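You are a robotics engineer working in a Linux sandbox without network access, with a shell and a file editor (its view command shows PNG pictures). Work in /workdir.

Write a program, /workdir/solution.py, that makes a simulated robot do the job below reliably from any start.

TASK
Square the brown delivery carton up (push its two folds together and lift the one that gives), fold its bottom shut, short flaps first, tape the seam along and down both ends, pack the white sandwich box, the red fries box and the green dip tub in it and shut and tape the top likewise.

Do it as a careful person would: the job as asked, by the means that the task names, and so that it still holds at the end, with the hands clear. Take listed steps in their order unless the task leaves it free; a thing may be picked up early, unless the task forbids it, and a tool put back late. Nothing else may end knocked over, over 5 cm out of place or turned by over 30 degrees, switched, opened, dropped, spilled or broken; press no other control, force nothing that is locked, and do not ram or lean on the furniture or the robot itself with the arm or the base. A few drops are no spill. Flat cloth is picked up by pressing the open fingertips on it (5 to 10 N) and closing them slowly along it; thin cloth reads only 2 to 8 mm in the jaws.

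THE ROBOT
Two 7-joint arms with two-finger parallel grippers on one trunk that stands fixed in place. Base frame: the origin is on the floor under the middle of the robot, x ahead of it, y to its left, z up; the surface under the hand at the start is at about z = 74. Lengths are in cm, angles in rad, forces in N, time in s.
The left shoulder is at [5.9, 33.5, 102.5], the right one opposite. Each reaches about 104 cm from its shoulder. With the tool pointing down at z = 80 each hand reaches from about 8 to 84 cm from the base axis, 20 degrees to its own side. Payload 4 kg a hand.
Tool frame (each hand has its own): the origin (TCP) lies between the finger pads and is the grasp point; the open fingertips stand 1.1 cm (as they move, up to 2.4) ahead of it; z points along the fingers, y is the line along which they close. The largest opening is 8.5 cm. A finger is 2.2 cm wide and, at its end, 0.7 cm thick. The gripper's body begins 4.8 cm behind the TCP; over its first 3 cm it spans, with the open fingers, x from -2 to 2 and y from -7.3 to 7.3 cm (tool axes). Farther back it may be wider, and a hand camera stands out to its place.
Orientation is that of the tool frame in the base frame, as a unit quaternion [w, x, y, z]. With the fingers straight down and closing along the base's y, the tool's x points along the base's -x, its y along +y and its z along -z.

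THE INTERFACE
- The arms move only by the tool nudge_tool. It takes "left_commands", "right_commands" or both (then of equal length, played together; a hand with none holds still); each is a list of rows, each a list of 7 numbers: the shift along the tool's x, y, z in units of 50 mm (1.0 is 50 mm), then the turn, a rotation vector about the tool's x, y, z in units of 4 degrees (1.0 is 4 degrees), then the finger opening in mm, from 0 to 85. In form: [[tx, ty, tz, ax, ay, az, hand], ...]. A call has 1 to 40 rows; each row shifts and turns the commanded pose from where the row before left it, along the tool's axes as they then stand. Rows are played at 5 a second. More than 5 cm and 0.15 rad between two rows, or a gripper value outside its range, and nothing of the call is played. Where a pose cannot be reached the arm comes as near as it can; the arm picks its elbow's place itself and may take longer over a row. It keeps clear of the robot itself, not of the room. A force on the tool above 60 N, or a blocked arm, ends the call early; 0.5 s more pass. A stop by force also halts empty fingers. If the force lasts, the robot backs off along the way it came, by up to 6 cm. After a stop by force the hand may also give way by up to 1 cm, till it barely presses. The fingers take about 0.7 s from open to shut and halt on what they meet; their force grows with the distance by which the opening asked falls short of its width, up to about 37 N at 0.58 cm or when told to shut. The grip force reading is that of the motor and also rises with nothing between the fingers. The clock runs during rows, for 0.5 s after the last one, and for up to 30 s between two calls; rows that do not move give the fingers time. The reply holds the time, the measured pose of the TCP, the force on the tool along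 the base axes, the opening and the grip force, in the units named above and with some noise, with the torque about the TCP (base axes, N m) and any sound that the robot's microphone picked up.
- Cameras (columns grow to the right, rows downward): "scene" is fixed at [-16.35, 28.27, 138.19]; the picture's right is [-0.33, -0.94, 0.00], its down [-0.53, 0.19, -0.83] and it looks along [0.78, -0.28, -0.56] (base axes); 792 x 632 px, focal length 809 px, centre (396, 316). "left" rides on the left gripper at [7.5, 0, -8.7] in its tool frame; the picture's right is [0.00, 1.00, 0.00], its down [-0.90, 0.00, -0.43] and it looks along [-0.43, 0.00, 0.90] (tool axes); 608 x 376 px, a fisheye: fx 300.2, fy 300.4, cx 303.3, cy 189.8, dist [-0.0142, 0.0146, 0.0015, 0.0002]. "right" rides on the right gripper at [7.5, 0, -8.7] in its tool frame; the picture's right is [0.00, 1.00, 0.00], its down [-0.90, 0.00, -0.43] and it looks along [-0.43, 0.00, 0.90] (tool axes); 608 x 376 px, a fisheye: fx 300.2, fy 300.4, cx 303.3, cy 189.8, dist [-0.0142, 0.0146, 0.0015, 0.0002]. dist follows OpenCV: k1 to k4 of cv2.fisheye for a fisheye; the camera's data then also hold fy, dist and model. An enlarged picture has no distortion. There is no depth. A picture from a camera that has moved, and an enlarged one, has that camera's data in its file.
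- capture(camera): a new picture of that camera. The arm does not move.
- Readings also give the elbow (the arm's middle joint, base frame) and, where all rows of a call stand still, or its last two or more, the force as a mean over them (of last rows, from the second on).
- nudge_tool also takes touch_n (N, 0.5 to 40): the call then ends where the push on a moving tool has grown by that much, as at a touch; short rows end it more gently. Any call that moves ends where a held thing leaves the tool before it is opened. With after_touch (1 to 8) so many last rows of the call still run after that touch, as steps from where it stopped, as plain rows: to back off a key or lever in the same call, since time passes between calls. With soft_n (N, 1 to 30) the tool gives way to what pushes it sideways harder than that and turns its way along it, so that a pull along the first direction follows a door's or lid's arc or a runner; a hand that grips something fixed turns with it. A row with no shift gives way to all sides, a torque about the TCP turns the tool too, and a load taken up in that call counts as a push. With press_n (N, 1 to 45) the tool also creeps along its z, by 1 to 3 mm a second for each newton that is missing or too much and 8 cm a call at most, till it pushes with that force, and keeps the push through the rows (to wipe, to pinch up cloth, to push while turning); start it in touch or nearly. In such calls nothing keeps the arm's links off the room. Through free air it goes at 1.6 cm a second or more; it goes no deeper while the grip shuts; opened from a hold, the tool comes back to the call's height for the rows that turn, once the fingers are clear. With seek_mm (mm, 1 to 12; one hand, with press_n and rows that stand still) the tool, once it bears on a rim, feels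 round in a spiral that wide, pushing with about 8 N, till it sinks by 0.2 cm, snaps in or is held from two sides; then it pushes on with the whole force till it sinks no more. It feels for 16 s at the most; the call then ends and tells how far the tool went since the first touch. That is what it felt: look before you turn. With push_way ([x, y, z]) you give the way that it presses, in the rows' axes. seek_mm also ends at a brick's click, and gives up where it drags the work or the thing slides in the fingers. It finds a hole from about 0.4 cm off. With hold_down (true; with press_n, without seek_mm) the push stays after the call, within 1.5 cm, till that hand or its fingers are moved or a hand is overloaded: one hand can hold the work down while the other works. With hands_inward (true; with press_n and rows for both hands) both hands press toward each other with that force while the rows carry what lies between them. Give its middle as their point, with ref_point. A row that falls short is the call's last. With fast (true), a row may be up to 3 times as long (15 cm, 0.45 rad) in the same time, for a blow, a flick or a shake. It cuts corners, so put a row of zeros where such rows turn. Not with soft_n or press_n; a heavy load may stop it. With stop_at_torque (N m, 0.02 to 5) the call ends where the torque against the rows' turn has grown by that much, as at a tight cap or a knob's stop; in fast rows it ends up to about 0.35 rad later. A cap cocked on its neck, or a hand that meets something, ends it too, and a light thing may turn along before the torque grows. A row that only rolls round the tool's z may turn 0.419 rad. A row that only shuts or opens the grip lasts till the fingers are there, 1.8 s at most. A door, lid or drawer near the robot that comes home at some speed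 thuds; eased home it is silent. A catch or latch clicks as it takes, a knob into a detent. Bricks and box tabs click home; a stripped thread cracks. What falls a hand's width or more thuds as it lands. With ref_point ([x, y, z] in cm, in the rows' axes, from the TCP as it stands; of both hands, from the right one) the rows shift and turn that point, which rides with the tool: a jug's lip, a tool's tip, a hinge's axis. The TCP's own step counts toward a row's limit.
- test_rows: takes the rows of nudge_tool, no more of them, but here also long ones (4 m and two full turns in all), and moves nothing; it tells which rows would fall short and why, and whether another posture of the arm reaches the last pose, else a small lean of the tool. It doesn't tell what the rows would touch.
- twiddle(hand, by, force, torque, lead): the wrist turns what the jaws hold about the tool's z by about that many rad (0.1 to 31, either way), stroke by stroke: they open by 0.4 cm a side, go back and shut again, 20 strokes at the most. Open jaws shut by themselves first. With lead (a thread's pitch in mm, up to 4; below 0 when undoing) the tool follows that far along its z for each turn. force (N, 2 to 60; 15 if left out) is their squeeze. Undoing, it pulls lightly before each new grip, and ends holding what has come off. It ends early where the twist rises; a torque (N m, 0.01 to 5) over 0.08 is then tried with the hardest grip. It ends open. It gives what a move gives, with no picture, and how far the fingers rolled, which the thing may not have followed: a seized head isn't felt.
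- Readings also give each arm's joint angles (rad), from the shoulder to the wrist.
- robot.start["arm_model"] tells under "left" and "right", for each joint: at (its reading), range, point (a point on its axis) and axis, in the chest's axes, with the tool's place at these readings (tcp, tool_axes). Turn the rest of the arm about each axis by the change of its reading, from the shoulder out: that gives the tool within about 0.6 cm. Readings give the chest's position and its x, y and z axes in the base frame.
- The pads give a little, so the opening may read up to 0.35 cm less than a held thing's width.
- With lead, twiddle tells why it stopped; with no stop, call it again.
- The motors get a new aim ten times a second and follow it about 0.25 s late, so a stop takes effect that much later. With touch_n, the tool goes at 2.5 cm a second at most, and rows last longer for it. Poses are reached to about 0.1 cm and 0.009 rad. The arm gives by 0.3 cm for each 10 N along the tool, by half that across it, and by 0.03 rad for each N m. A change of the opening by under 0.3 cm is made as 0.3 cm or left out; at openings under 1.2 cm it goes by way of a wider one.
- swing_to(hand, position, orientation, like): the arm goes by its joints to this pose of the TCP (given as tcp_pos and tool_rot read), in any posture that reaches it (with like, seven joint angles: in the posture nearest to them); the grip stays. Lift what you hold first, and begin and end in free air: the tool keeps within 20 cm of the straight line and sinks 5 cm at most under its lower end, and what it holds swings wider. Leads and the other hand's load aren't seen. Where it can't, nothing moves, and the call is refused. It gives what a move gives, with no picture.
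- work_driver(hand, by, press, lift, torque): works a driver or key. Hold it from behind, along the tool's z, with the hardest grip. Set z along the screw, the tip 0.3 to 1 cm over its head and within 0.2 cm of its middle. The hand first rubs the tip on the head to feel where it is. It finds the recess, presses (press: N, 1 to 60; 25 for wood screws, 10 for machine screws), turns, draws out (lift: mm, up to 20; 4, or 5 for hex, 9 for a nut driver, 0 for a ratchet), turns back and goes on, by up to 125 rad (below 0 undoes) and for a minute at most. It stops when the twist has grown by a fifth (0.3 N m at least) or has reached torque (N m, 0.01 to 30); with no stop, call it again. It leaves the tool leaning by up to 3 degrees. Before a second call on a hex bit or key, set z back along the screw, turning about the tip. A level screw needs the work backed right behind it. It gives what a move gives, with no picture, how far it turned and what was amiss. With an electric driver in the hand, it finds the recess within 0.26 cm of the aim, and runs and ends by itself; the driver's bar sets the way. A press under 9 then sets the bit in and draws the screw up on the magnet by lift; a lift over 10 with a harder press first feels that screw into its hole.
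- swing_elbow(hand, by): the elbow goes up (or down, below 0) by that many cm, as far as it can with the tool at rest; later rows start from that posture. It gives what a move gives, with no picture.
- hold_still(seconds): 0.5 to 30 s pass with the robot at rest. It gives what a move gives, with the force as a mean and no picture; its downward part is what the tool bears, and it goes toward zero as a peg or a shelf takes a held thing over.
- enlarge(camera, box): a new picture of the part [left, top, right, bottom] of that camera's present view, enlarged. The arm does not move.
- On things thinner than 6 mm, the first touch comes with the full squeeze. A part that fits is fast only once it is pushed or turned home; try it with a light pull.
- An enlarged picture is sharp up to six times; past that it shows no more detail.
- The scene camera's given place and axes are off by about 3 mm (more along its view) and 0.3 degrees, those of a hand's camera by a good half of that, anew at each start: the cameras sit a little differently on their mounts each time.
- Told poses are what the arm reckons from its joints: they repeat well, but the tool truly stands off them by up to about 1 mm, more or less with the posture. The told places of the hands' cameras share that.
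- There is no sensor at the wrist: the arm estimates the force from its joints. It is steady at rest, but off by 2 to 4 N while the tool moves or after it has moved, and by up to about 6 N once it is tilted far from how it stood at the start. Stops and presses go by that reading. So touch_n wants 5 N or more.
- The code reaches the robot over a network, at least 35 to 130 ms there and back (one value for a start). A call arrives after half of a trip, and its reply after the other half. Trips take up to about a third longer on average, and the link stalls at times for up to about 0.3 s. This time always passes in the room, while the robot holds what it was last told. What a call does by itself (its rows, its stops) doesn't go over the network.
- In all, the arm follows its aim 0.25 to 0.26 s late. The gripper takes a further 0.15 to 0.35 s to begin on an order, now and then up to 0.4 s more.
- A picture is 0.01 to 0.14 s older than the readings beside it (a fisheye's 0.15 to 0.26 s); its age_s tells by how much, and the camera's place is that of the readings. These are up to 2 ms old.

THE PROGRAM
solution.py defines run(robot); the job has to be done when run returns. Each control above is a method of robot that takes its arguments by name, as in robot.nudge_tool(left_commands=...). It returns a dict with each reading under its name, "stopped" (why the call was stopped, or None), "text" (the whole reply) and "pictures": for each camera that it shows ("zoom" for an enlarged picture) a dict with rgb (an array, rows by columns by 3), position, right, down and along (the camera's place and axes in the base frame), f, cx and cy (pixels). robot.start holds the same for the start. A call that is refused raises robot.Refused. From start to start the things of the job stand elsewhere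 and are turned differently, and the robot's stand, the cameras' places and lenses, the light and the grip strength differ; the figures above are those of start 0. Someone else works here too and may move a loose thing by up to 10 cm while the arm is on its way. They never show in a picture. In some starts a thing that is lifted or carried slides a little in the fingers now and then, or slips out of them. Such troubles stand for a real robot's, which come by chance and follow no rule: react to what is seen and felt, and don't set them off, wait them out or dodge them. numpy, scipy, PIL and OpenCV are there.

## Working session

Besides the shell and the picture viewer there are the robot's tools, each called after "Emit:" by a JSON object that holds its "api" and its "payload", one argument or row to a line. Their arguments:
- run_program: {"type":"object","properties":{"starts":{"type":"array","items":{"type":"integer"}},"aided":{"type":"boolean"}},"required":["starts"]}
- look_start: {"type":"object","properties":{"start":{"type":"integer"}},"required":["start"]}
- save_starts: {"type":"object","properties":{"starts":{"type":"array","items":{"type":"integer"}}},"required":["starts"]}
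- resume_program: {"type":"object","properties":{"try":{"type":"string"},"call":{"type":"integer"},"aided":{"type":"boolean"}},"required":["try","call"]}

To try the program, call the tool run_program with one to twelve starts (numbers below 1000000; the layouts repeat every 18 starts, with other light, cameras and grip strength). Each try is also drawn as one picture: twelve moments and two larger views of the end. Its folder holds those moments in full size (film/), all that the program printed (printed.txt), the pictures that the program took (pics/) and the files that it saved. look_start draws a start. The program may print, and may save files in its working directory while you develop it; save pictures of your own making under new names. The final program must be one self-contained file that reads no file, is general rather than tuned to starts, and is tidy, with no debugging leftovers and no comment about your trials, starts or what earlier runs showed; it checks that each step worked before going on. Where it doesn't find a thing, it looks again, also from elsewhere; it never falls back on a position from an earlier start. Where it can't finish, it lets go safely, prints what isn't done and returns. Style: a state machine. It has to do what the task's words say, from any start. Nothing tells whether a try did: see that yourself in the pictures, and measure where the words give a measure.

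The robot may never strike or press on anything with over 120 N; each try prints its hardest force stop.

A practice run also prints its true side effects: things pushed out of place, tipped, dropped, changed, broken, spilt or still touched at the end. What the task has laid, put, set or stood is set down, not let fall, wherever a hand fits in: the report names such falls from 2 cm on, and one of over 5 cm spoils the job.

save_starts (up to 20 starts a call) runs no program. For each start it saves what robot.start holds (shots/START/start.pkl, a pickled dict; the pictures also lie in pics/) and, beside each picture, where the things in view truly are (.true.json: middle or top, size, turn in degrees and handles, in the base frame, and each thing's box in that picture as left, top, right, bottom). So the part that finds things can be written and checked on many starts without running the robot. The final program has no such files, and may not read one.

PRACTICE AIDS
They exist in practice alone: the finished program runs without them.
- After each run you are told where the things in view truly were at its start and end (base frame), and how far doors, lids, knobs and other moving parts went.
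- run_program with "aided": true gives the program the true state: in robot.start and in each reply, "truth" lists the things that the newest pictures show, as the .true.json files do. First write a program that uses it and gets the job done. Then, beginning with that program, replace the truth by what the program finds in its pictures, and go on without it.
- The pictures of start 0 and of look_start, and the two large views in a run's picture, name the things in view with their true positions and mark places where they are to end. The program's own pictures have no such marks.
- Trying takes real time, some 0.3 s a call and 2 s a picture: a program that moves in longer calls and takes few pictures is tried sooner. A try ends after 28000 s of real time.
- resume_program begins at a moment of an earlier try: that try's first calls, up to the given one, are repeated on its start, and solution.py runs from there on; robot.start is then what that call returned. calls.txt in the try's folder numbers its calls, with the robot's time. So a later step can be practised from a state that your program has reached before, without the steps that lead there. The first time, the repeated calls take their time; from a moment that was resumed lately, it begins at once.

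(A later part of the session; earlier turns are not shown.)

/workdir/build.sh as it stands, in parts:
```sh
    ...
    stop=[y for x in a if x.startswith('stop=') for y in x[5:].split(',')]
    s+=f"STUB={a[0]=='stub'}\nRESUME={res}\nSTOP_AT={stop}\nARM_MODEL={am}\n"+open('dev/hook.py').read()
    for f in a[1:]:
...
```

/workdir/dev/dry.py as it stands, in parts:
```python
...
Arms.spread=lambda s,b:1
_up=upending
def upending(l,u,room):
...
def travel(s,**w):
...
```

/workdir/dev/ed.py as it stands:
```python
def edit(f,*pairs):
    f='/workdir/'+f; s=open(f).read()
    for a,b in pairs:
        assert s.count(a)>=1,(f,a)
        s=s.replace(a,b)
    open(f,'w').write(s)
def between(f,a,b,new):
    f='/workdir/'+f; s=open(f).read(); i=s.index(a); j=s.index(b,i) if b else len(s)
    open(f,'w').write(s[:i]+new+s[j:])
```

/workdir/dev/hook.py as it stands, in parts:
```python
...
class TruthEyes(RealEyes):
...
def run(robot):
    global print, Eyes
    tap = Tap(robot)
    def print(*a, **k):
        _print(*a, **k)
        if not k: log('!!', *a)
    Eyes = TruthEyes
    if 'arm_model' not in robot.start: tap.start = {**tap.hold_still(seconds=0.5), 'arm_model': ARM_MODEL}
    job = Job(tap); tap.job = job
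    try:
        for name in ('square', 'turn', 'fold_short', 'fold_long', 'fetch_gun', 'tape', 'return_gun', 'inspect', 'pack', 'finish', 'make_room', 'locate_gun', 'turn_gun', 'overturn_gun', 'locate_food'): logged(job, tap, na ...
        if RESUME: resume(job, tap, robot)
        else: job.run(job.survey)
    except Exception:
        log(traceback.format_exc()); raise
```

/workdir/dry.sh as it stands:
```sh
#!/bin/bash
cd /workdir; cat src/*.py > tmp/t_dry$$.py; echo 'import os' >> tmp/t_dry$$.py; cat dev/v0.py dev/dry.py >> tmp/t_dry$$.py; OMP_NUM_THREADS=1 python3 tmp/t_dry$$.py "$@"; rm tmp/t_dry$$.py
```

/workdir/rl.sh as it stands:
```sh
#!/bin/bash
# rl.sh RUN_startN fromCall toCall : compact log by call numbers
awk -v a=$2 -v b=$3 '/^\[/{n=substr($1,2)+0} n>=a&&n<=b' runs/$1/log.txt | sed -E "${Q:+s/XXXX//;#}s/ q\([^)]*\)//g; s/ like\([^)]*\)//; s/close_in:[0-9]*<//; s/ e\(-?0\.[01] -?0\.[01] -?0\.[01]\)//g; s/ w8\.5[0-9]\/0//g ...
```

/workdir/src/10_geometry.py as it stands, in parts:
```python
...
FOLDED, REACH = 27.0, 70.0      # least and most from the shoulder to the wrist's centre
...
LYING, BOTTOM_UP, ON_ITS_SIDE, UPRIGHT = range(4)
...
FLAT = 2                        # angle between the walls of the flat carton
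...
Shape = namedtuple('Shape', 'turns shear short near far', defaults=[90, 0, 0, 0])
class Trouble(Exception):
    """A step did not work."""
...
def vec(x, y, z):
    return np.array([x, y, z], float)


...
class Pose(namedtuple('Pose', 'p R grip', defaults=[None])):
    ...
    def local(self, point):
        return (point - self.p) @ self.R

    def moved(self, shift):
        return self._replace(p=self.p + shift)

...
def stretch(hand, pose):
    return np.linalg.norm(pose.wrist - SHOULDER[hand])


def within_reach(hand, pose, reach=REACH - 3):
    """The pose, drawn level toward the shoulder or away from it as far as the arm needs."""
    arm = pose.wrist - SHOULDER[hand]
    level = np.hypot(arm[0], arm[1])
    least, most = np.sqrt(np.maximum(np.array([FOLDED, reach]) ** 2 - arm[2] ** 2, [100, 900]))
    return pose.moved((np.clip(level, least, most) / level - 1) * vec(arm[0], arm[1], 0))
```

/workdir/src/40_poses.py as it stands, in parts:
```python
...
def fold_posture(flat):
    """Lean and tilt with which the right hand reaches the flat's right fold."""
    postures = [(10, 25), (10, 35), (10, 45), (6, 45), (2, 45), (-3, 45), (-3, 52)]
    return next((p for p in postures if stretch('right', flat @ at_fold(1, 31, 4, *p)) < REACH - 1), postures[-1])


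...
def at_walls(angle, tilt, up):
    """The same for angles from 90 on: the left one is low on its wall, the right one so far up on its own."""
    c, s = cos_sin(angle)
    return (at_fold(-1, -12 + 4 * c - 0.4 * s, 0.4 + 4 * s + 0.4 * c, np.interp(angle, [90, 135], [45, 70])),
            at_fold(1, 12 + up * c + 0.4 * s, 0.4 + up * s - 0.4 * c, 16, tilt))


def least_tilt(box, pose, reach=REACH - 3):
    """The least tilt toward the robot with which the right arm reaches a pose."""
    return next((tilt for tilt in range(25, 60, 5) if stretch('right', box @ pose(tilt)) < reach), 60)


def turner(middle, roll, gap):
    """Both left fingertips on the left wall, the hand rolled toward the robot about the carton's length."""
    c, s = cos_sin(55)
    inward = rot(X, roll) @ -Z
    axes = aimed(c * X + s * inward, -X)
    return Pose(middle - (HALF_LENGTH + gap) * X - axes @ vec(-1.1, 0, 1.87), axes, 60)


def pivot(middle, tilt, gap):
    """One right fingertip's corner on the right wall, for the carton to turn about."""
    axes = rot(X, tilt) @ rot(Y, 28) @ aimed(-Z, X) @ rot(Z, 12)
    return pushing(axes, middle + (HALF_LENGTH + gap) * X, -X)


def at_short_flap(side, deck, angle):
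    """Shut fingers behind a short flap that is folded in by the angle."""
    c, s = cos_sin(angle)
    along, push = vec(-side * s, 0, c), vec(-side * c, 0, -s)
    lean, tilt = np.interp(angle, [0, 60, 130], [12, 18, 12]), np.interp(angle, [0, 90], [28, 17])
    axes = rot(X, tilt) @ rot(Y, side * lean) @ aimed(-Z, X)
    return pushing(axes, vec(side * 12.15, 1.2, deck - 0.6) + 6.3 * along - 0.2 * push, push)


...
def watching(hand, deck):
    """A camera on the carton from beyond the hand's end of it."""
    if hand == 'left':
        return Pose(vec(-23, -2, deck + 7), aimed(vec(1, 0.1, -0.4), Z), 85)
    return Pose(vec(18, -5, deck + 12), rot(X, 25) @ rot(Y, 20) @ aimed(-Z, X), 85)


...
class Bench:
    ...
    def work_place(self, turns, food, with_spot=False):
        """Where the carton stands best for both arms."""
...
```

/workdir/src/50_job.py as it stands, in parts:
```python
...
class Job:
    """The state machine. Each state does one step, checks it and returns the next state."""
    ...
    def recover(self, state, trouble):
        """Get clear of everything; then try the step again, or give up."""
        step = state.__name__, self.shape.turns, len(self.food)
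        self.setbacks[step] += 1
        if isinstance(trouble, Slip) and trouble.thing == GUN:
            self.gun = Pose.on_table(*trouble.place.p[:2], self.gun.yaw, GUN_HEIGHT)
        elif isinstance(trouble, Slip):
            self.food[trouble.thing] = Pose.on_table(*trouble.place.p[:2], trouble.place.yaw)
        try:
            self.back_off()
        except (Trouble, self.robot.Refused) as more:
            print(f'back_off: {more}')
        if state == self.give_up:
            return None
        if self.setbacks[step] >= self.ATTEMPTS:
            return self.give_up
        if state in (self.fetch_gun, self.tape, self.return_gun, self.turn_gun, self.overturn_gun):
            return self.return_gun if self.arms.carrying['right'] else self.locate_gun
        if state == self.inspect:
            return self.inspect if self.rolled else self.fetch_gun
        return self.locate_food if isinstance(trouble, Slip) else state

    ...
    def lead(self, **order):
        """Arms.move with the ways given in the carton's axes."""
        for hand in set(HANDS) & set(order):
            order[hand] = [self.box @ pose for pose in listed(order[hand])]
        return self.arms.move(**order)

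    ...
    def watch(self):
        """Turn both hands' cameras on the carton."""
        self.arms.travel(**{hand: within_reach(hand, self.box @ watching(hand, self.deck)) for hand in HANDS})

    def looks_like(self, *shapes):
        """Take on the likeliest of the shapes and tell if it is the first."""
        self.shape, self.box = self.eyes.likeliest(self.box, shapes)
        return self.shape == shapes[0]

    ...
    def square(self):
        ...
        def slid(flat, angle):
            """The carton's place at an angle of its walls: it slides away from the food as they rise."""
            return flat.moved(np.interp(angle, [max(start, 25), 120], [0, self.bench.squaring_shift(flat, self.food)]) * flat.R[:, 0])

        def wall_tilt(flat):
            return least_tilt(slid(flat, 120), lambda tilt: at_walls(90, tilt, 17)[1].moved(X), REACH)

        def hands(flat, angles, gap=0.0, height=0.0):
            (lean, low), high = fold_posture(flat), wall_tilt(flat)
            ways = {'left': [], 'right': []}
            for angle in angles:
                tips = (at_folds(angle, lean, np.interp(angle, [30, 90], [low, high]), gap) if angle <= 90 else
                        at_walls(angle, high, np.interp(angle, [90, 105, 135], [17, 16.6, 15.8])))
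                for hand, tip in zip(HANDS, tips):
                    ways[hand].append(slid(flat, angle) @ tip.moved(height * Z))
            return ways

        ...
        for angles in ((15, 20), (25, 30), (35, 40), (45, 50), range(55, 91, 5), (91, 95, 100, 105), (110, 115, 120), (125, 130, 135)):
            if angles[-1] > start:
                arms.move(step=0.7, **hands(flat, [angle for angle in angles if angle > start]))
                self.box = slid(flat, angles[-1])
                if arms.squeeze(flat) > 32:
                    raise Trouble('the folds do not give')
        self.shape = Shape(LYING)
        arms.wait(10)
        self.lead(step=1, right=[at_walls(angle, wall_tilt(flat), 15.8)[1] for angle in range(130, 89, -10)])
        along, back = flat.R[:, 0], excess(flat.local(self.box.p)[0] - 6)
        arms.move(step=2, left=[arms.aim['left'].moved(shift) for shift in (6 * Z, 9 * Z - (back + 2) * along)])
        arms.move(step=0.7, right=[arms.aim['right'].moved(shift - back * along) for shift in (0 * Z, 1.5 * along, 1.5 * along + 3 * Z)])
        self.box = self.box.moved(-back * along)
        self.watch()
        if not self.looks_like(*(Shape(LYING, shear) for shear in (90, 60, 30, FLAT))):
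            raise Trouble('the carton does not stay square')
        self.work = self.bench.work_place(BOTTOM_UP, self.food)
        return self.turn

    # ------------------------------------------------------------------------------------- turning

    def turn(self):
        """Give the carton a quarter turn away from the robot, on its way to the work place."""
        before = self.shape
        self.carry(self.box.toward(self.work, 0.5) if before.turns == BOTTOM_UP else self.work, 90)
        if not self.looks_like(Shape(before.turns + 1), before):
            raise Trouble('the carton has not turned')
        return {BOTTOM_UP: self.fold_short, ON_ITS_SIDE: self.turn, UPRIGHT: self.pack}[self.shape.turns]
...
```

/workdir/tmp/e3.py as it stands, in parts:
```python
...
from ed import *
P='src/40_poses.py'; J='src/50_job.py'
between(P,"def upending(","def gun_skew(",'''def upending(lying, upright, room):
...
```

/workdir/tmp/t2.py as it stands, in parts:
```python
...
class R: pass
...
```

```bash
cd /workdir && python3 - <<'P'
import sys; sys.path.insert(0,'dev')
from ed import *
between('src/50_job.py','        self.lead(step=1, right=[at_walls(angle, wall_tilt(flat), 15.8)[1] for angle in range(130, 89, -10)])','    # ------------------------------------------------------------------------------------- turning','''        self.lead(step=1, right=leaning(slid(flat, 135))[::-1])
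        return self.check_square

    def check_square(self):
        self.watch()
        if not self.looks_like(*(Shape(LYING, shear) for shear in (90, 60, 30, FLAT))):
            raise Trouble('the carton does not stay square')
        self.work = self.bench.work_place(BOTTOM_UP, self.food)
        return self.draw_in if overreach(self.box) else self.turn

    def draw_in(self):
        """Lean the carton to the end of its hinges and push it to the left, into the right hand's reach."""
        way, goal = leaning(self.box), self.box.moved(-(overreach(self.box) + 1) * self.box.R[:, 0])
        self.arms.travel(left=within_reach('left', goal @ watching('left', self.deck)), right=[self.box @ pose for pose in way])
        self.lead(step=1, right=way)
        self.box = goal
        self.lead(step=0.8, right=way[::-1])
        return self.check_square

''')
edit('src/50_job.py',('''        def wall_tilt(flat):
            return least_tilt(slid(flat, 120), lambda tilt: at_walls(90, tilt, 17)[1].moved(X), REACH)

''',''),('fold_posture(flat), wall_tilt(flat)','fold_posture(flat), wall_tilt(slid(flat, 135))'),
('''        if state == self.inspect:
''','''        if state in (self.check_square, self.draw_in, self.turn) and self.shape.turns == LYING:
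            return self.square if state == self.check_square else self.check_square
        if state == self.inspect:
'''))
edit('src/40_poses.py',('''def turner(middle, roll, gap):''','''def wall_tilt(box):
    return least_tilt(box, lambda tilt: at_walls(90, tilt, 17)[1].moved(X), REACH)


def leaning(box):
    """The right fingertip's way down beside the lying carton and on with its wall, as far as that leans."""
    way = [at_walls(angle, wall_tilt(box), 15.8)[1] for angle in range(90, 131, 10)]
    return [way[0].moved(vec(1.5, 0, 3)), way[0].moved(1.5 * X), *way]


def turner(middle, roll, gap):'''),('''def at_short_flap(side, deck, angle):''','''def overreach(box):
    """How far the lying carton has to go to the left for the right hand to take it."""
    return next((back for back in range(12) if stretch('right', box @ pivot(vec(-back, 0, 12), 60, 4)) < REACH), 12)


def at_short_flap(side, deck, angle):'''))
edit('dev/hook.py',("'make_room', ","'make_room', 'check_square', 'draw_in', "))
edit('dev/dry.py',("_up=upending","_di=Job.draw_in\ndef draw_in(s):\n    print(' draw',s.bench.flat.local(s.box.p)[0].round(),overreach(s.box),end=''); return _di(s)\nJob.draw_in=draw_in\n_up=upending"))
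P
(./dry.sh 0 3 4 8 16 > tmp/d1.txt 2>&1 &) ; ./dry.sh 6 9 13 17 12 > tmp/d2.txt 2>&1; sleep 5; cat tmp/d1.txt tmp/d2.txt | cut -c1-330; ./build.sh log stop=fold_short
```

```text
== 6  draw 12.0 2 up [35.  1. 12.] -1.4 up [36. -0. 12.] -1.4The carton is packed and taped.
  768s swings 34 114s cpu 21 fold_long l lim 0.1; set_down<return_gun r risk 54.8
== 9  up [ 37. -13.  12.] 1.5 up [ 36. -10.  12.] 0.9The carton is packed and taped.
  793s swings 37 128s cpu 20 watch<check_square l swingrisk 1.2; set_down<return_gun r risk 54.8
== 13  draw 12.0 6 up [35.  6. 12.] 1.1 up [36.  4. 12.] 2.1The carton is packed and taped.
  766s swings 42 145s cpu 18 set_down<return_gun r risk 54.8
== 17  draw 8.0 2 up [36.  5. 12.] 1.9 up [37.  2. 12.] 2.2The carton is packed and taped.
  737s swings 33 112s cpu 17 set_down<return_gun r risk 54.8
== 12  up [37. -7. 12.] 2.0 up [36. -9. 12.] 1.7The carton is packed and taped.
  771s swings 37 132s cpu 20 square l strain 1.1; square l sing 0.2; watch<check_square l swingrisk 2.2; fold_long l lim 0.1; fetch_gun r strain 0.2; tape r sing 0.2; return_gun r sing 0.2; set_down<return_gun r risk 54.8
2024 lines
```

```bash
cd /workdir && sleep 10; cat tmp/d1.txt | cut -c1-300
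```

```text
== 0  up [38. -5. 12.] -2.2 up [38. -8. 12.] -2.2The carton is packed and taped.
  706s swings 32 102s cpu 19 fold_long l lim 0.1; set_down<return_gun r risk 54.8
== 3  draw 18.0 8 up [37.  6. 12.] 2.0 up [36. -0. 12.] 1.8The carton is packed and taped.
  759s swings 35 113s cpu 21 make_room l risk 1.4; square l risk 4.5; fold_long l lim 0.1; set_down<return_gun r risk 54.8
== 4  draw 14.0 8 up [35.  7. 12.] 1.3 up [36.  5. 12.] 2.0The carton is packed and taped.
  747s swings 34 121s cpu 20 fold_long l lim 0.1; set_down<return_gun r risk 54.8
== 8  draw 16.0 2 up [37.  5. 12.] 1.7 up [35.  4. 12.] 1.0The carton is packed and taped.
  730s swings 29 105s cpu 19 fold_long l lim 0.1; set_down<return_gun r risk 54.8
== 16  draw 19.0 12 up [35.  7. 12.] 1.2 up [36.  5. 12.] 2.0The carton is packed and taped.
  755s swings 31 113s cpu 22 set_down<return_gun r risk 54.8
```

Emit:
{"api": "run_program", "payload": {
  "starts": [4,16,3,13],
  "aided": true
}}

```text
start 4: the program ran to its end; ended at 142 s after 56 calls; force stops 0; side effects: none; picture: runs/034_start4/film.png
truly, at the start (base frame, cm): brown delivery carton middle [60.8, -13.4, 74.2], turned -45.0 degrees; white sandwich box middle [53.7, 12.1, 77.3], turned -58.0 degrees; brown delivery carton inside top [57.7, -16.6, 82.8], turned -45.0 degrees; red fries box middle [45.5, 7.3, 77.2], turned -63.0 degrees; green dip tub middle [37.7, 2.8, 77.1], turned -60.0 degrees; black order board middle [45.9, 7.6, 74.6], turned -60.0 degrees; brown delivery carton left top flap middle [64.7, -4.6, 74.9], turned to 0.0 degrees (shut 90.0, open 0.0); brown delivery carton left wall middle [58.3, -11.0, 74.9], turned to 2.0 degrees (shut 90.0, open 0.0); brown delivery carton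 left bottom flap middle [52.0, -17.3, 74.9], turned to 0.0 degrees (shut 90.0, open 0.0); brown delivery carton front bottom flap middle [54.2, -20.1, 74.2], turned to 0.0 degrees (shut 90.0, open 0.0); brown delivery carton front top flap middle [67.4, -6.8, 74.2], turned to 0.0 degrees (shut 90.0, open 0.0); brown delivery carton back bottom flap middle [66.2, -32.1, 75.2], turned to 0.0 degrees (shut 90.0, open 0.0); brown delivery carton right bottom flap middle [68.9, -34.3, 74.5], turned to -0.0 degrees (shut 90.0, open 0.0); brown delivery carton back wall middle [72.8, -25.5, 75.2], turned to 178.0 degrees (shut 90.0, open 0.0); brown delivery carton right wall middle [75.3, -28.0, 74.5], turned to 2.0 degrees (shut 90.0, open 0.0); carton leaflet middle [93.0, 6.7, 87.3], turned -45.0 degrees
truly, at the end (base frame, cm): brown delivery carton middle [54.1, -22.8, 87.6], turned -65.0 degrees; white sandwich box middle [53.7, 12.1, 77.3], turned -58.0 degrees; brown delivery carton inside top [61.9, -19.1, 92.1], turned -65.0 degrees; red fries box middle [45.5, 7.3, 77.2], turned -63.0 degrees; green dip tub middle [37.7, 2.8, 77.1], turned -60.0 degrees; brown delivery carton right bottom flap middle [67.0, -30.1, 96.6], turned to -0.0 degrees (shut 90.0, open 0.0); brown delivery carton left bottom flap middle [56.8, -8.0, 96.6], turned to -0.0 degrees (shut 90.0, open 0.0); brown delivery carton left wall middle [56.8, -8.0, 87.6], turned to 90.5 degrees (shut 90.0, open 0.0); brown delivery carton right wall middle [67.1, -30.1, 87.6], turned to 90.5 degrees (shut 90.0, open 0.0); brown delivery carton left top flap middle [56.8, -8.0, 78.7], turned to -0.0 degrees (shut 90.0, open 0.0); brown delivery carton right top flap middle [67.0, -30.1, 78.7],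 turned to -0.0 degrees (shut 90.0, open 0.0); black order board middle [45.9, 7.6, 74.6], turned -60.0 degrees; brown delivery carton back bottom flap middle [69.7, -15.3, 97.0], turned to 0.0 degrees (shut 90.0, open 0.0); brown delivery carton back wall middle [69.7, -15.3, 87.6], turned to 89.5 degrees (shut 90.0, open 0.0); brown delivery carton front bottom flap middle [54.1, -22.8, 97.0], turned to 0.0 degrees (shut 90.0, open 0.0); brown delivery carton back top flap middle [69.7, -15.3, 78.3], turned to 0.2 degrees (shut 90.0, open 0.0)
truly, parts that move: brown delivery carton left top flap turns from 90 (shut) to 0 (open) degrees: 0 at the start, 0 to 0 on the way, -0 at the end; brown delivery carton left wall turns from 90 (shut) to 0 (open) degrees: 2 at the start, 2 to 135 on the way, 90.5 at the end; brown delivery carton left bottom flap turns from 90 (shut) to 0 (open) degrees: 0 at the start, 0 to 0 on the way, -0 at the end; brown delivery carton front bottom flap turns from 90 (shut) to 0 (open) degrees: 0 at the start, 0 to 0.1 on the way, 0 at the end; brown delivery carton front top flap turns from 90 (shut) to 0 (open) degrees: 0 at the start, 0 to 0.1 on the way, 0.1 at the end; brown delivery carton back bottom flap turns from 90 (shut) to 0 (open) degrees: 0 at the start, 0 to 0 on the way, 0 at the end; brown delivery carton right bottom flap turns from 90 (shut) to 0 (open) degrees: -0 at the start, -0 to -0 on the way, -0 at the end; brown delivery carton back wall turns from 90 (shut) to 0 (open) degrees: 178 at the start, 45 to 178 on the way, 89.5 at the end

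start 16: the program ran to its end; ended at 205 s after 84 calls; force stops 0; side effects: none; picture: runs/034_start16/film.png
truly, at the start (base frame, cm): brown delivery carton middle [60.8, -13.4, 74.2], turned -45.0 degrees; white sandwich box middle [44.3, 0.5, 77.3], turned -137.0 degrees; brown delivery carton inside top [57.7, -16.6, 82.8], turned -45.0 degrees; red fries box middle [38.1, 7.7, 77.2], turned -142.0 degrees; green dip tub middle [32.2, 14.4, 77.1], turned -139.0 degrees; brown delivery carton left bottom flap middle [52.0, -17.3, 74.9], turned to 0.0 degrees (shut 90.0, open 0.0); brown delivery carton front bottom flap middle [54.2, -20.1, 74.2], turned to 0.0 degrees (shut 90.0, open 0.0); black order board middle [38.4, 7.3, 74.6], turned -139.0 degrees; brown delivery carton back bottom flap middle [66.2, -32.1, 75.2], turned to 0.0 degrees (shut 90.0, open 0.0); brown delivery carton left wall middle [58.3, -11.0, 74.9], turned to 2.0 degrees (shut 90.0, open 0.0); brown delivery carton left top flap middle [64.7, -4.6, 74.9], turned to 0.0 degrees (shut 90.0, open 0.0); brown delivery carton back wall middle [72.8, -25.5, 75.2], turned to 178.0 degrees (shut 90.0, open 0.0); brown delivery carton front top flap middle [67.4, -6.8, 74.2], turned to 0.0 degrees (shut 90.0, open 0.0); brown delivery carton back top flap middle [79.5, -18.8, 75.2], turned to 0.0 degrees (shut 90.0, open 0.0)
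truly, at the end (base frame, cm): brown delivery carton middle [55.1, -22.8, 87.6], turned -65.0 degrees; white sandwich box middle [44.3, 0.5, 77.3], turned -137.0 degrees; brown delivery carton inside top [63.0, -19.1, 92.1], turned -65.0 degrees; red fries box middle [38.1, 7.7, 77.2], turned -142.0 degrees; green dip tub middle [32.2, 14.4, 77.1], turned -139.0 degrees; brown delivery carton right bottom flap middle [68.0, -30.1, 96.6], turned to 0.0 degrees (shut 90.0, open 0.0); brown delivery carton left bottom flap middle [57.8, -8.0, 96.6], turned to -0.0 degrees (shut 90.0, open 0.0); brown delivery carton left wall middle [57.8, -8.0, 87.6], turned to 90.7 degrees (shut 90.0, open 0.0); brown delivery carton right wall middle [68.1, -30.1, 87.6], turned to 90.7 degrees (shut 90.0, open 0.0); brown delivery carton left top flap middle [57.8, -8.0, 78.7], turned to -0.0 degrees (shut 90.0, open 0.0); brown delivery carton right top flap middle [68.0, -30.1, 78.7], turned to 0.0 degrees (shut 90.0, open 0.0); brown delivery carton back wall middle [70.8, -15.3, 87.6], turned to 89.3 degrees (shut 90.0, open 0.0); brown delivery carton back bottom flap middle [70.8, -15.3, 97.0], turned to 0.0 degrees (shut 90.0, open 0.0); brown delivery carton front bottom flap middle [55.1, -22.8, 97.0], turned to 0.0 degrees (shut 90.0, open 0.0); brown delivery carton back top flap middle [70.8, -15.3, 78.3], turned to 0.0 degrees (shut 90.0, open 0.0); brown delivery carton front top flap middle [55.1, -22.8, 78.3], turned to 0.1 degrees (shut 90.0, open 0.0)
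truly, parts that move: brown delivery carton left bottom flap turns from 90 (shut) to 0 (open) degrees: 0 at the start, 0 to 0 on the way, -0 at the end; brown delivery carton front bottom flap turns from 90 (shut) to 0 (open) degrees: 0 at the start, 0 to 0.1 on the way, 0 at the end; brown delivery carton back bottom flap turns from 90 (shut) to 0 (open) degrees: 0 at the start, 0 to 0 on the way, 0 at the end; brown delivery carton left wall turns from 90 (shut) to 0 (open) degrees: 2 at the start, 2 to 135 on the way, 90.7 at the end; brown delivery carton left top flap turns from 90 (shut) to 0 (open) degrees: 0 at the start, 0 to 0 on the way, -0 at the end; brown delivery carton back wall turns from 90 (shut) to 0 (open) degrees: 178 at the start, 45 to 178 on the way, 89.3 at the end; brown delivery carton front top flap turns from 90 (shut) to 0 (open) degrees: 0 at the start, 0 to 0.1 on the way, 0.1 at the end; brown delivery carton back top flap turns from 90 (shut) to 0 (open) degrees: 0 at the start, 0 to 0 on the way, 0 at the end

start 3: the program ran to its end; ended at 185 s after 79 calls; force stops 0; side effects: none; picture: runs/034_start3/film.png
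truly, at the start (base frame, cm): brown delivery carton middle [60.7, 1.3, 74.2], turned -44.0 degrees; white sandwich box middle [46.4, 18.7, 77.3], turned -130.0 degrees; brown delivery carton inside top [57.6, -1.9, 82.8], turned -44.0 degrees; red fries box middle [39.4, 25.1, 77.2], turned -135.0 degrees; green dip tub middle [32.7, 31.1, 77.1], turned -132.0 degrees; brown delivery carton left bottom flap middle [51.9, -2.7, 74.9], turned to 0.0 degrees (shut 90.0, open 0.0); brown delivery carton front bottom flap middle [54.2, -5.4, 74.2], turned to 0.0 degrees (shut 90.0, open 0.0); black order board middle [39.7, 24.7, 74.6], turned -132.0 degrees; brown delivery carton left wall middle [58.2, 3.8, 74.9], turned to 2.0 degrees (shut 90.0, open 0.0); brown delivery carton back bottom flap middle [66.3, -17.3, 75.2], turned to 0.0 degrees (shut 90.0, open 0.0); brown delivery carton left top flap middle [64.5, 10.2, 74.9], turned to 0.0 degrees (shut 90.0, open 0.0); brown delivery carton right bottom flap middle [69.1, -19.5, 74.5], turned to -0.0 degrees (shut 90.0, open 0.0); brown delivery carton back wall middle [72.9, -10.6, 75.2], turned to 178.0 degrees (shut 90.0, open 0.0); brown delivery carton front top flap middle [67.3, 8.0, 74.2], turned to 0.0 degrees (shut 90.0, open 0.0); brown delivery carton right wall middle [75.4, -13.0, 74.5], turned to 2.0 degrees (shut 90.0, open 0.0)
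truly, at the end (base frame, cm): brown delivery carton middle [56.3, -17.7, 87.6], turned -64.0 degrees; white sandwich box middle [46.4, 18.7, 77.3], turned -130.0 degrees; brown delivery carton inside top [64.0, -13.8, 92.1], turned -64.0 degrees; red fries box middle [39.4, 25.1, 77.2], turned -135.0 degrees; green dip tub middle [32.7, 31.1, 77.1], turned -132.0 degrees; brown delivery carton right bottom flap middle [69.5, -24.9, 96.6], turned to 0.0 degrees (shut 90.0, open 0.0); brown delivery carton left bottom flap middle [58.7, -3.0, 96.6], turned to -0.0 degrees (shut 90.0, open 0.0); brown delivery carton left wall middle [58.7, -3.0, 87.6], turned to 89.1 degrees (shut 90.0, open 0.0); brown delivery carton right wall middle [69.5, -24.9, 87.6], turned to 89.1 degrees (shut 90.0, open 0.0); brown delivery carton left top flap middle [58.7, -3.0, 78.7], turned to -0.0 degrees (shut 90.0, open 0.0); brown delivery carton right top flap middle [69.5, -24.9, 78.7], turned to 0.0 degrees (shut 90.0, open 0.0); brown delivery carton back bottom flap middle [72.0, -10.2, 97.0], turned to 0.0 degrees (shut 90.0, open 0.0); brown delivery carton front bottom flap middle [56.3, -17.7, 97.0], turned to 0.0 degrees (shut 90.0, open 0.0); brown delivery carton back wall middle [72.0, -10.2, 87.6], turned to 90.9 degrees (shut 90.0, open 0.0); brown delivery carton back top flap middle [72.0, -10.2, 78.3], turned to 0.0 degrees (shut 90.0, open 0.0); brown delivery carton front top flap middle [56.3, -17.7, 78.3], turned to 0.6 degrees (shut 90.0, open 0.0)
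truly, parts that move: brown delivery carton left bottom flap turns from 90 (shut) to 0 (open) degrees: 0 at the start, 0 to 0 on the way, -0 at the end; brown delivery carton front bottom flap turns from 90 (shut) to 0 (open) degrees: 0 at the start, 0 to 0 on the way, 0 at the end; brown delivery carton left wall turns from 90 (shut) to 0 (open) degrees: 2 at the start, 2 to 135 on the way, 89.1 at the end; brown delivery carton back bottom flap turns from 90 (shut) to 0 (open) degrees: 0 at the start, 0 to 0 on the way, 0 at the end; brown delivery carton left top flap turns from 90 (shut) to 0 (open) degrees: 0 at the start, 0 to 0 on the way, -0 at the end; brown delivery carton right bottom flap turns from 90 (shut) to 0 (open) degrees: -0 at the start, -0 to -0 on the way, 0 at the end; brown delivery carton back wall turns from 90 (shut) to 0 (open) degrees: 178 at the start, 45 to 178 on the way, 90.9 at the end; brown delivery carton front top flap turns from 90 (shut) to 0 (open) degrees: 0 at the start, 0 to 0.6 on the way, 0.6 at the end

start 13: the program ran to its end; ended at 154 s after 62 calls; force stops 0; side effects: none; picture: runs/034_start13/film.png
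truly, at the start (base frame, cm): brown delivery carton middle [60.8, -13.4, 74.2], turned -45.0 degrees; white sandwich box middle [51.3, 15.2, 77.3], turned -43.0 degrees; brown delivery carton inside top [57.7, -16.6, 82.8], turned -45.0 degrees; red fries box middle [44.5, 8.5, 77.2], turned -48.0 degrees; green dip tub middle [38.2, 2.1, 77.1], turned -45.0 degrees; brown delivery carton back bottom flap middle [66.2, -32.1, 75.2], turned to 0.0 degrees (shut 90.0, open 0.0); brown delivery carton front bottom flap middle [54.2, -20.1, 74.2], turned to 0.0 degrees (shut 90.0, open 0.0); brown delivery carton left bottom flap middle [52.0, -17.3, 74.9], turned to 0.0 degrees (shut 90.0, open 0.0); brown delivery carton right bottom flap middle [68.9, -34.3, 74.5], turned to -0.0 degrees (shut 90.0, open 0.0); black order board middle [44.9, 8.8, 74.6], turned -45.0 degrees; brown delivery carton back wall middle [72.8, -25.4, 75.2], turned to 178.0 degrees (shut 90.0, open 0.0); brown delivery carton left wall middle [58.3, -11.0, 74.9], turned to 2.0 degrees (shut 90.0, open 0.0); brown delivery carton right wall middle [75.3, -27.9, 74.5], turned to 2.0 degrees (shut 90.0, open 0.0); brown delivery carton left top flap middle [64.7, -4.6, 74.9], turned to 0.0 degrees (shut 90.0, open 0.0); brown delivery carton back top flap middle [79.5, -18.8, 75.2], turned to 0.0 degrees (shut 90.0, open 0.0); brown delivery carton front top flap middle [67.4, -6.8, 74.2], turned to 0.0 degrees (shut 90.0, open 0.0)
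truly, at the end (base frame, cm): brown delivery carton middle [55.1, -22.7, 87.6], turned -65.0 degrees; white sandwich box middle [51.3, 15.2, 77.3], turned -43.0 degrees; brown delivery carton inside top [63.0, -19.0, 92.1], turned -65.0 degrees; red fries box middle [44.5, 8.5, 77.2], turned -48.0 degrees; green dip tub middle [38.2, 2.1, 77.1], turned -45.0 degrees; brown delivery carton right bottom flap middle [68.1, -30.0, 96.6], turned to 0.0 degrees (shut 90.0, open 0.0); brown delivery carton left bottom flap middle [57.8, -7.9, 96.6], turned to -0.0 degrees (shut 90.0, open 0.0); brown delivery carton left wall middle [57.8, -7.9, 87.6], turned to 90.5 degrees (shut 90.0, open 0.0); brown delivery carton right wall middle [68.1, -30.0, 87.6], turned to 90.5 degrees (shut 90.0, open 0.0); brown delivery carton left top flap middle [57.8, -7.9, 78.7], turned to -0.0 degrees (shut 90.0, open 0.0); brown delivery carton right top flap middle [68.1, -30.0, 78.7], turned to 0.0 degrees (shut 90.0, open 0.0); brown delivery carton back bottom flap middle [70.8, -15.2, 97.0], turned to 0.0 degrees (shut 90.0, open 0.0); brown delivery carton back wall middle [70.8, -15.2, 87.6], turned to 89.5 degrees (shut 90.0, open 0.0); brown delivery carton front bottom flap middle [55.1, -22.7, 97.0], turned to 0.0 degrees (shut 90.0, open 0.0); black order board middle [44.9, 8.8, 74.6], turned -45.0 degrees; brown delivery carton back top flap middle [70.8, -15.2, 78.3], turned to -0.0 degrees (shut 90.0, open 0.0)
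truly, parts that move: brown delivery carton back bottom flap turns from 90 (shut) to 0 (open) degrees: 0 at the start, 0 to 0 on the way, 0 at the end; brown delivery carton front bottom flap turns from 90 (shut) to 0 (open) degrees: 0 at the start, 0 to 0 on the way, 0 at the end; brown delivery carton left bottom flap turns from 90 (shut) to 0 (open) degrees: 0 at the start, 0 to 0 on the way, -0 at the end; brown delivery carton right bottom flap turns from 90 (shut) to 0 (open) degrees: -0 at the start, -0 to -0 on the way, 0 at the end; brown delivery carton back wall turns from 90 (shut) to 0 (open) degrees: 178 at the start, 45 to 178 on the way, 89.5 at the end; brown delivery carton left wall turns from 90 (shut) to 0 (open) degrees: 2 at the start, 2 to 135 on the way, 90.5 at the end; brown delivery carton right wall turns from 90 (shut) to 0 (open) degrees: 2 at the start, 2 to 129.2 on the way, 90.5 at the end; brown delivery carton left top flap turns from 90 (shut) to 0 (open) degrees: 0 at the start, 0 to 0 on the way, -0 at the end
```

```bash
cd /workdir && for s in 16 13; do W=200 ./rl.sh 034_start$s 1 90 | grep -v "^   see" | awk '/square:23[89]/{p=1} p' | tail -n +4 | cut -c1-190 | head -26; echo; done; cp -r src tmp/src_034
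```

```text
(no output)
```

```bash
cd /workdir && for s in 16 13; do W=200 ./rl.sh 034_start$s 1 90 | grep -v "^   see" | awk '/hold_still/{p=1} p' | cut -c1-190 | head -24; echo; done
```

```text
[43] 93s square:242 hold_still
[44] 98s square:243 |r p(15.2 -1.1 21.2) e(12.8 0.1 7.4) F(-0 -1 -2)  d(0.7 -0.1) -1 t0
>> check_square at call 44
[45] 105s watch:168<check_square:247 |l p(-23.1 -2.0 21.1) e(-5.6 -2.9 17.5) F(1 -0 1) |r p(1.8 -13.0 26.1) e(-13.4 -11.8 5.0) F(-1 0 -1)
>> draw_in at call 48
[49] 113s draw_in:256 |l p(-35.4 -2.0 21.4) e(-12.4 0.7 0.4) F(1 -0 1) |r p(15.2 -1.2 21.0) e(13.2 12.0 -5.1) F(-1 -0 -2)  d(0.7 -0.4) 1 t0
[50] 117s draw_in:257 |r p(3.5 -1.4 14.7) e(-11.7 -0.2 -6.3) F(-0 -0 -1)  d(0.2 -0.4) 1 t0
[51] 126s draw_in:259 |r p(15.1 -1.3 21.2) e(-1.3 -0.1 6.5) F(-0 -1 -2)  d(2.3 -0.3) 3 t0
>> check_square at call 51
[52] 132s watch:168<check_square:247 |l p(-22.5 -2.0 21.2) e(-0.1 -0.0 -0.2) F(0 -0 1) |r p(12.5 -8.6 26.3) e(-2.7 -7.4 5.2) F(-0 0 -1)
>> draw_in at call 55
[56] 141s draw_in:256 |l p(-25.1 -2.5 21.2) e(-0.4 -2.2 -0.0) F(1 -0 1) |r p(15.2 -0.2 21.5) e(5.4 9.0 -4.8) F(-0 1 -1)  d(0.1 -0.4) -1 t0
[57] 145s draw_in:257 |r p(3.6 -0.3 15.0) e(-11.6 -0.0 -6.5) F(0 0 -1)  d(-0.2 -0.4) -1 t0
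[58] 152s draw_in:259 |r p(15.3 -0.2 21.4) e(5.8 0.1 6.4) F(-0 -1 -1)  d(2.5 -0.4) -1 t0
>> check_square at call 58
[59] 155s watch:168<check_square:247 |l p(-19.1 -2.5 21.2) F(1 -1 1) |r p(13.8 -7.4 26.2) e(-1.5 -7.2 4.7) F(1 1 0)
>> draw_in at call 62
[63] 161s draw_in:256 |l p(-21.6 -2.8 21.2) e(-0.2 -0.7 0.0) F(1 -0 0) |r p(15.3 -0.1 21.4) e(3.9 7.5 -4.7) F(-1 0 -0)  d(0.3 -0.4) -2 t0
[64] 165s draw_in:257 |r p(3.4 0.1 15.1) e(-11.8 0.2 -6.3) F(1 -0 0)  d(-0.2 -0.4) -2 t0
[65] 170s draw_in:259 |r p(15.2 0.0 21.5) e(9.7 0.1 6.5) F(-0 0 -2)  d(0.7 -0.4) -2 t0
>> check_square at call 65
[66] 174s watch:168<check_square:247 |l p(-19.6 -2.7 21.2) F(1 1 1) |r p(13.0 -7.7 26.2) e(-2.2 -7.7 4.7) F(1 -1 -1)
>> turn at call 69
[70] 180s carry:294 |r p(19.3 -1.2 14.0) e(6.7 6.4 -12.2) F(-0 0 -2)  d(0.2 -0.3) -2 t0

[24] 64s square:242 hold_still
[25] 68s square:243 |r p(15.2 -0.4 21.5) e(12.8 0.0 7.4) F(2 1 1)  d(0.6 0.1) -0 t0
>> check_square at call 25
[26] 73s watch:168<check_square:247 |l p(-23.0 -2.1 21.3) e(-5.5 -3.0 17.7) F(-2 1 2)
[27] 78s watch:168<check_square:247 swing_to |r p(48.5 -5.0 40.2) e(33.3 -4.5 18.8) F(4 -1 0)
[28] 81s watch:168<check_square:247 swing_to |r p(38.8 -12.1 24.8) e(-9.7 -7.1 -15.5) F(2 -1 -0)
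[29] 84s watch:168<check_square:247 swing_to |r p(8.8 -10.1 26.2) e(-30.0 2.0 1.4) F(1 -1 0)
[30] 86s watch:168<check_square:247 |r p(8.8 -10.1 26.2) F(1 -1 0)
>> draw_in at call 33
[34] 91s draw_in:256 |l p(-27.2 -2.0 21.1) e(-3.9 -0.1 -0.1) F(-0 0 1) |r p(15.3 -0.5 21.4) e(6.8 9.8 -4.8) F(2 -1 1)  d(0.4 -0.0) -1 t0
[35] 95s draw_in:257 |r p(3.5 -0.6 15.1) e(-11.8 -0.0 -6.3) F(2 0 1)  d(-0.2 -0.2) -2 t0
[36] 102s draw_in:259 |r p(15.1 -0.4 21.5) e(5.7 0.0 6.5) F(1 -1 0)  d(2.5 -0.1) -2 t0
>> check_square at call 36
[37] 105s watch:168<check_square:247 |l p(-21.2 -2.0 21.1) F(-0 0 2) |r p(13.1 -8.0 26.2) e(-2.1 -7.5 4.8) F(0 -1 1)
>> draw_in at call 40
[41] 111s draw_in:256 |l p(-23.3 -2.0 21.2) F(-2 1 0) |r p(15.2 -0.1 21.4) e(4.2 7.9 -4.8) F(1 -0 1)  d(0.4 -0.0) -2 t0
[42] 116s draw_in:257 |r p(3.4 -0.0 15.1) e(-11.8 0.1 -6.3) F(1 -1 1)  d(-0.2 -0.1) -2 t0
[43] 121s draw_in:259 |r p(15.2 -0.0 21.5) e(9.7 0.0 6.4) F(2 1 1)  d(0.4 -0.1) -2 t0
>> check_square at call 43
[44] 124s watch:168<check_square:247 |l p(-21.2 -2.0 21.2) F(-1 1 3) |r p(13.0 -7.9 26.1) e(-2.2 -7.9 4.7) F(1 -1 0)
>> turn at call 47
[48] 131s carry:294 |r p(19.6 -1.1 14.0) e(6.6 6.9 -12.1) F(1 -1 1)
[49] 137s carry:294 swing_to |l p(-19.4 -0.8 13.3) e(1.8 1.2 -7.8) F(0 1 3)
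[50] 138s carry:294 |l p(-19.4 -0.8 13.3) F(0 1 3) w6.05/0
```

```bash
cd /workdir && python3 - <<'P'
import sys; sys.path.insert(0,'dev')
from ed import *
edit('src/50_job.py',('-(overreach(self.box) + 1) *','-(overreach(self.box) + 3.5) *'))
P
cat dev/exp17.py; W=240 ./rl.sh 032_start17 36 56; grep -c . runs/032_start11/log.txt; grep -E "^(>>|!!)|MOVED" runs/032_start11/log.txt | cut -c1-150 | head -60
```

```text
# drop the gun at several moments and get it back
DROPS = []
def fold_short(self):
    seed = int(abs(self.robot.start['right_tcp_pos'][0]) * 100)
    DROPS.extend(np.random.default_rng(seed).permutation([4, 6, 7, 8, 8, 9, 10])[:4].tolist())
    return self.fetch_gun
def tape(self):
    arms = self.arms
    self.setbacks.clear()
    if not DROPS or arms.reading['time_s'] > 520: return self.return_gun
    k = DROPS.pop()
    way = upending(arms.aim['right'], self.box @ self.roller(self.COURSE[0])[0], self.room)
    way += [self.box @ p for p in self.roller((19, -32, -TAIL), (20, 0, 5))]
    arms.move(right=way[:k + 1])
    place = arms.pose('right') @ arms.held['right'].inverse()
    self.release('right'); arms.wait(1)
    log(f'DROP {k} hub{f3(place.p)} local{f3(self.box.local(place.p))} edge {self.bench.edge.local(place.p)[1]:.0f}')
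    raise Slip(GUN, place)
_locate = Job.locate_gun
def locate_gun(self):
    try: return _locate(self)
    finally:
        t = self.robot.truth.get(TN[GUN]); c = np.array(t['centre'])
        log(f"LIES {f3(c)} yaw {t['yaw']} tilt {t['tilt']} z {t['foot_top_z']} local{f3(self.box.local(c))} edge {self.bench.edge.local(c)[1]:.0f} far {np.linalg.norm((c - SHOULDER['right'])[:2]):.0f} off {wrap(t['yaw'] - heading(c - SHOULDER['right'])):.0f} fresh {TN[GUN] in self.robot.fresh} turn {gun_turn(self.gun, self.room)}")
        if self.arms.reading['time_s'] > 640: raise SystemExit
Job.fold_short, Job.tape, Job.locate_gun = fold_short, tape, locate_gun
_run = run
def run(robot):
    try: _run(robot)
    except SystemExit: pass
[36] 93s carry:288<turn:253 |l p(-18.6 6.8 14.5) e(-0.3 0.2 -1.1) F(-6 3 4) w6.00/1 |r p(8.6 -3.0 15.2) e(0.5 -0.3 -1.1) F(4 -0 -1)  d(-5.1 1.9) -18
[37] 95s carry:289<turn:253 |l p(-19.7 7.1 14.5) e(-1.5 0.5 0.0) F(-1 0 2) w6.00/0 |r p(9.4 -3.1 15.2) e(1.3 -0.5 -0.0) F(-2 3 -1)  d(-5.3 1.9) -18
[38] 96s carry:290<turn:253 |l p(-23.6 8.3 18.3) e(-3.9 1.2 3.9) F(-1 1 2) w6.00/0 |r p(13.2 -4.4 19.1) e(3.7 -1.3 3.9) F(-2 4 -0)
   see likeliest  (1, 90, 0, 0, 0)  0.9s
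>> fold_short at call 41
>> fetch_gun at call 41
[42] 101s fetch_gun:368 |r p(39.7 15.1 10.1) e(20.0 15.4 -9.0) F(-2 2 -1) w7.72/0  d(0.0 0.0) 0
   see gun  (98.9 -35.3) 53 err(0.2 0.0) -1.0 (0.94 0.91 25768.00) 0.7s
[46] 105s lower:377<take_handle:381 |r p(40.5 16.0 5.7) e(0.8 0.9 -4.3) F(-3 1 -0) w7.72/0 STOP stopped in row 12 (right hand): the force on the tool changed by as much as was asked; the commanded pose now lies on the row's line, as far alo
!! fetch_gun: the fingers do not get down beside the tape gun
[47] 107s back_off:129<recover:77 |l p(-19.3 0.3 18.3) F(-1 -0 3) w7.00/0
[48] 108s back_off:130<recover:77 |l p(-20.9 1.3 21.1) e(-1.5 1.0 2.8) F(-3 -1 0) w7.00/0
[49] 110s back_off:129<recover:77 |r p(40.4 16.0 5.7) F(-3 2 -1) w8.48/0
[50] 111s back_off:130<recover:77 |r p(40.0 14.3 8.5) e(-0.5 -1.8 2.8) F(-3 2 -2) w8.48/0
[51] 114s rise:118<back_off:131 |l p(-20.8 1.4 32.9) e(-0.0 -0.0 11.8) F(-0 -0 3) w7.00/0 |r p(36.6 10.3 32.8) e(-3.6 -4.0 24.3) F(-3 2 -2) w8.48/0
>> locate_gun at call 51
[52] 120s look_around:149<locate_gun:389 |r p(24.7 4.9 36.0) e(-12.2 -5.3 3.1) F(-2 2 -1) w8.48/0
   see gun  (98.6 -35.4) 51 (0.77 1.00 1132.00) 2.2s
LIES (97.4 -38.9 76.9) yaw 53.0 tilt 0 z [74.0, 79.8] local(35.9 20.1 2.9) edge 24 far 92 off 56 fresh False turn 0
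>> fetch_gun at call 55
[56] 128s fetch_gun:368 |r p(39.5 14.9 10.0) e(14.8 10.0 -26.1) F(-3 1 -0) w7.48/0
   see gun  (99.1 -35.2) 53 err(0.3 -0.0) -0.4 (0.93 0.87 24765.00) 1.1s
315
>> square at call 3
   MOVED sandwich box (45.7 17.7 77.3) -> (45.7 18.4 77.3) yaw 110.0 tilt 0
>> turn at call 26
>> fold_short at call 41
>> fetch_gun at call 41
>> tape at call 49
   MOVED tape gun (76.9 -42.4 88.6) -> (77.3 -37.3 82.7) yaw 92.0 tilt 90
!! tape: the tape gun slipped out of the fingers
>> locate_gun at call 57
>> fetch_gun at call 61
   MOVED tape gun (77.3 -37.3 82.7) -> (77.6 -47.5 78.1) yaw 82.0 tilt 90
   MOVED tape gun (77.6 -47.5 78.1) -> (78.7 -48.9 78.1) yaw 95.0 tilt 90
!! fetch_gun: the fingers do not get down beside the tape gun
>> locate_gun at call 86
>> turn_gun at call 90
>> locate_gun at call 94
>> turn_gun at call 98
>> locate_gun at call 102
>> turn_gun at call 106
>> locate_gun at call 110
>> turn_gun at call 114
>> locate_gun at call 118
>> turn_gun at call 122
>> locate_gun at call 126
>> turn_gun at call 130
>> locate_gun at call 134
>> turn_gun at call 138
>> locate_gun at call 142
>> turn_gun at call 146
>> locate_gun at call 150
>> turn_gun at call 154
>> locate_gun at call 158
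>> turn_gun at call 162
>> locate_gun at call 166
>> turn_gun at call 170
>> locate_gun at call 174
>> turn_gun at call 178
>> locate_gun at call 182
>> turn_gun at call 186
>> locate_gun at call 190
>> turn_gun at call 194
>> locate_gun at call 198
>> turn_gun at call 202
>> locate_gun at call 206
>> turn_gun at call 210
>> locate_gun at call 214
>> turn_gun at call 218
>> locate_gun at call 222
>> turn_gun at call 226
>> locate_gun at call 230
>> turn_gun at call 234
>> locate_gun at call 238
>> turn_gun at call 242
>> locate_gun at call 246
```

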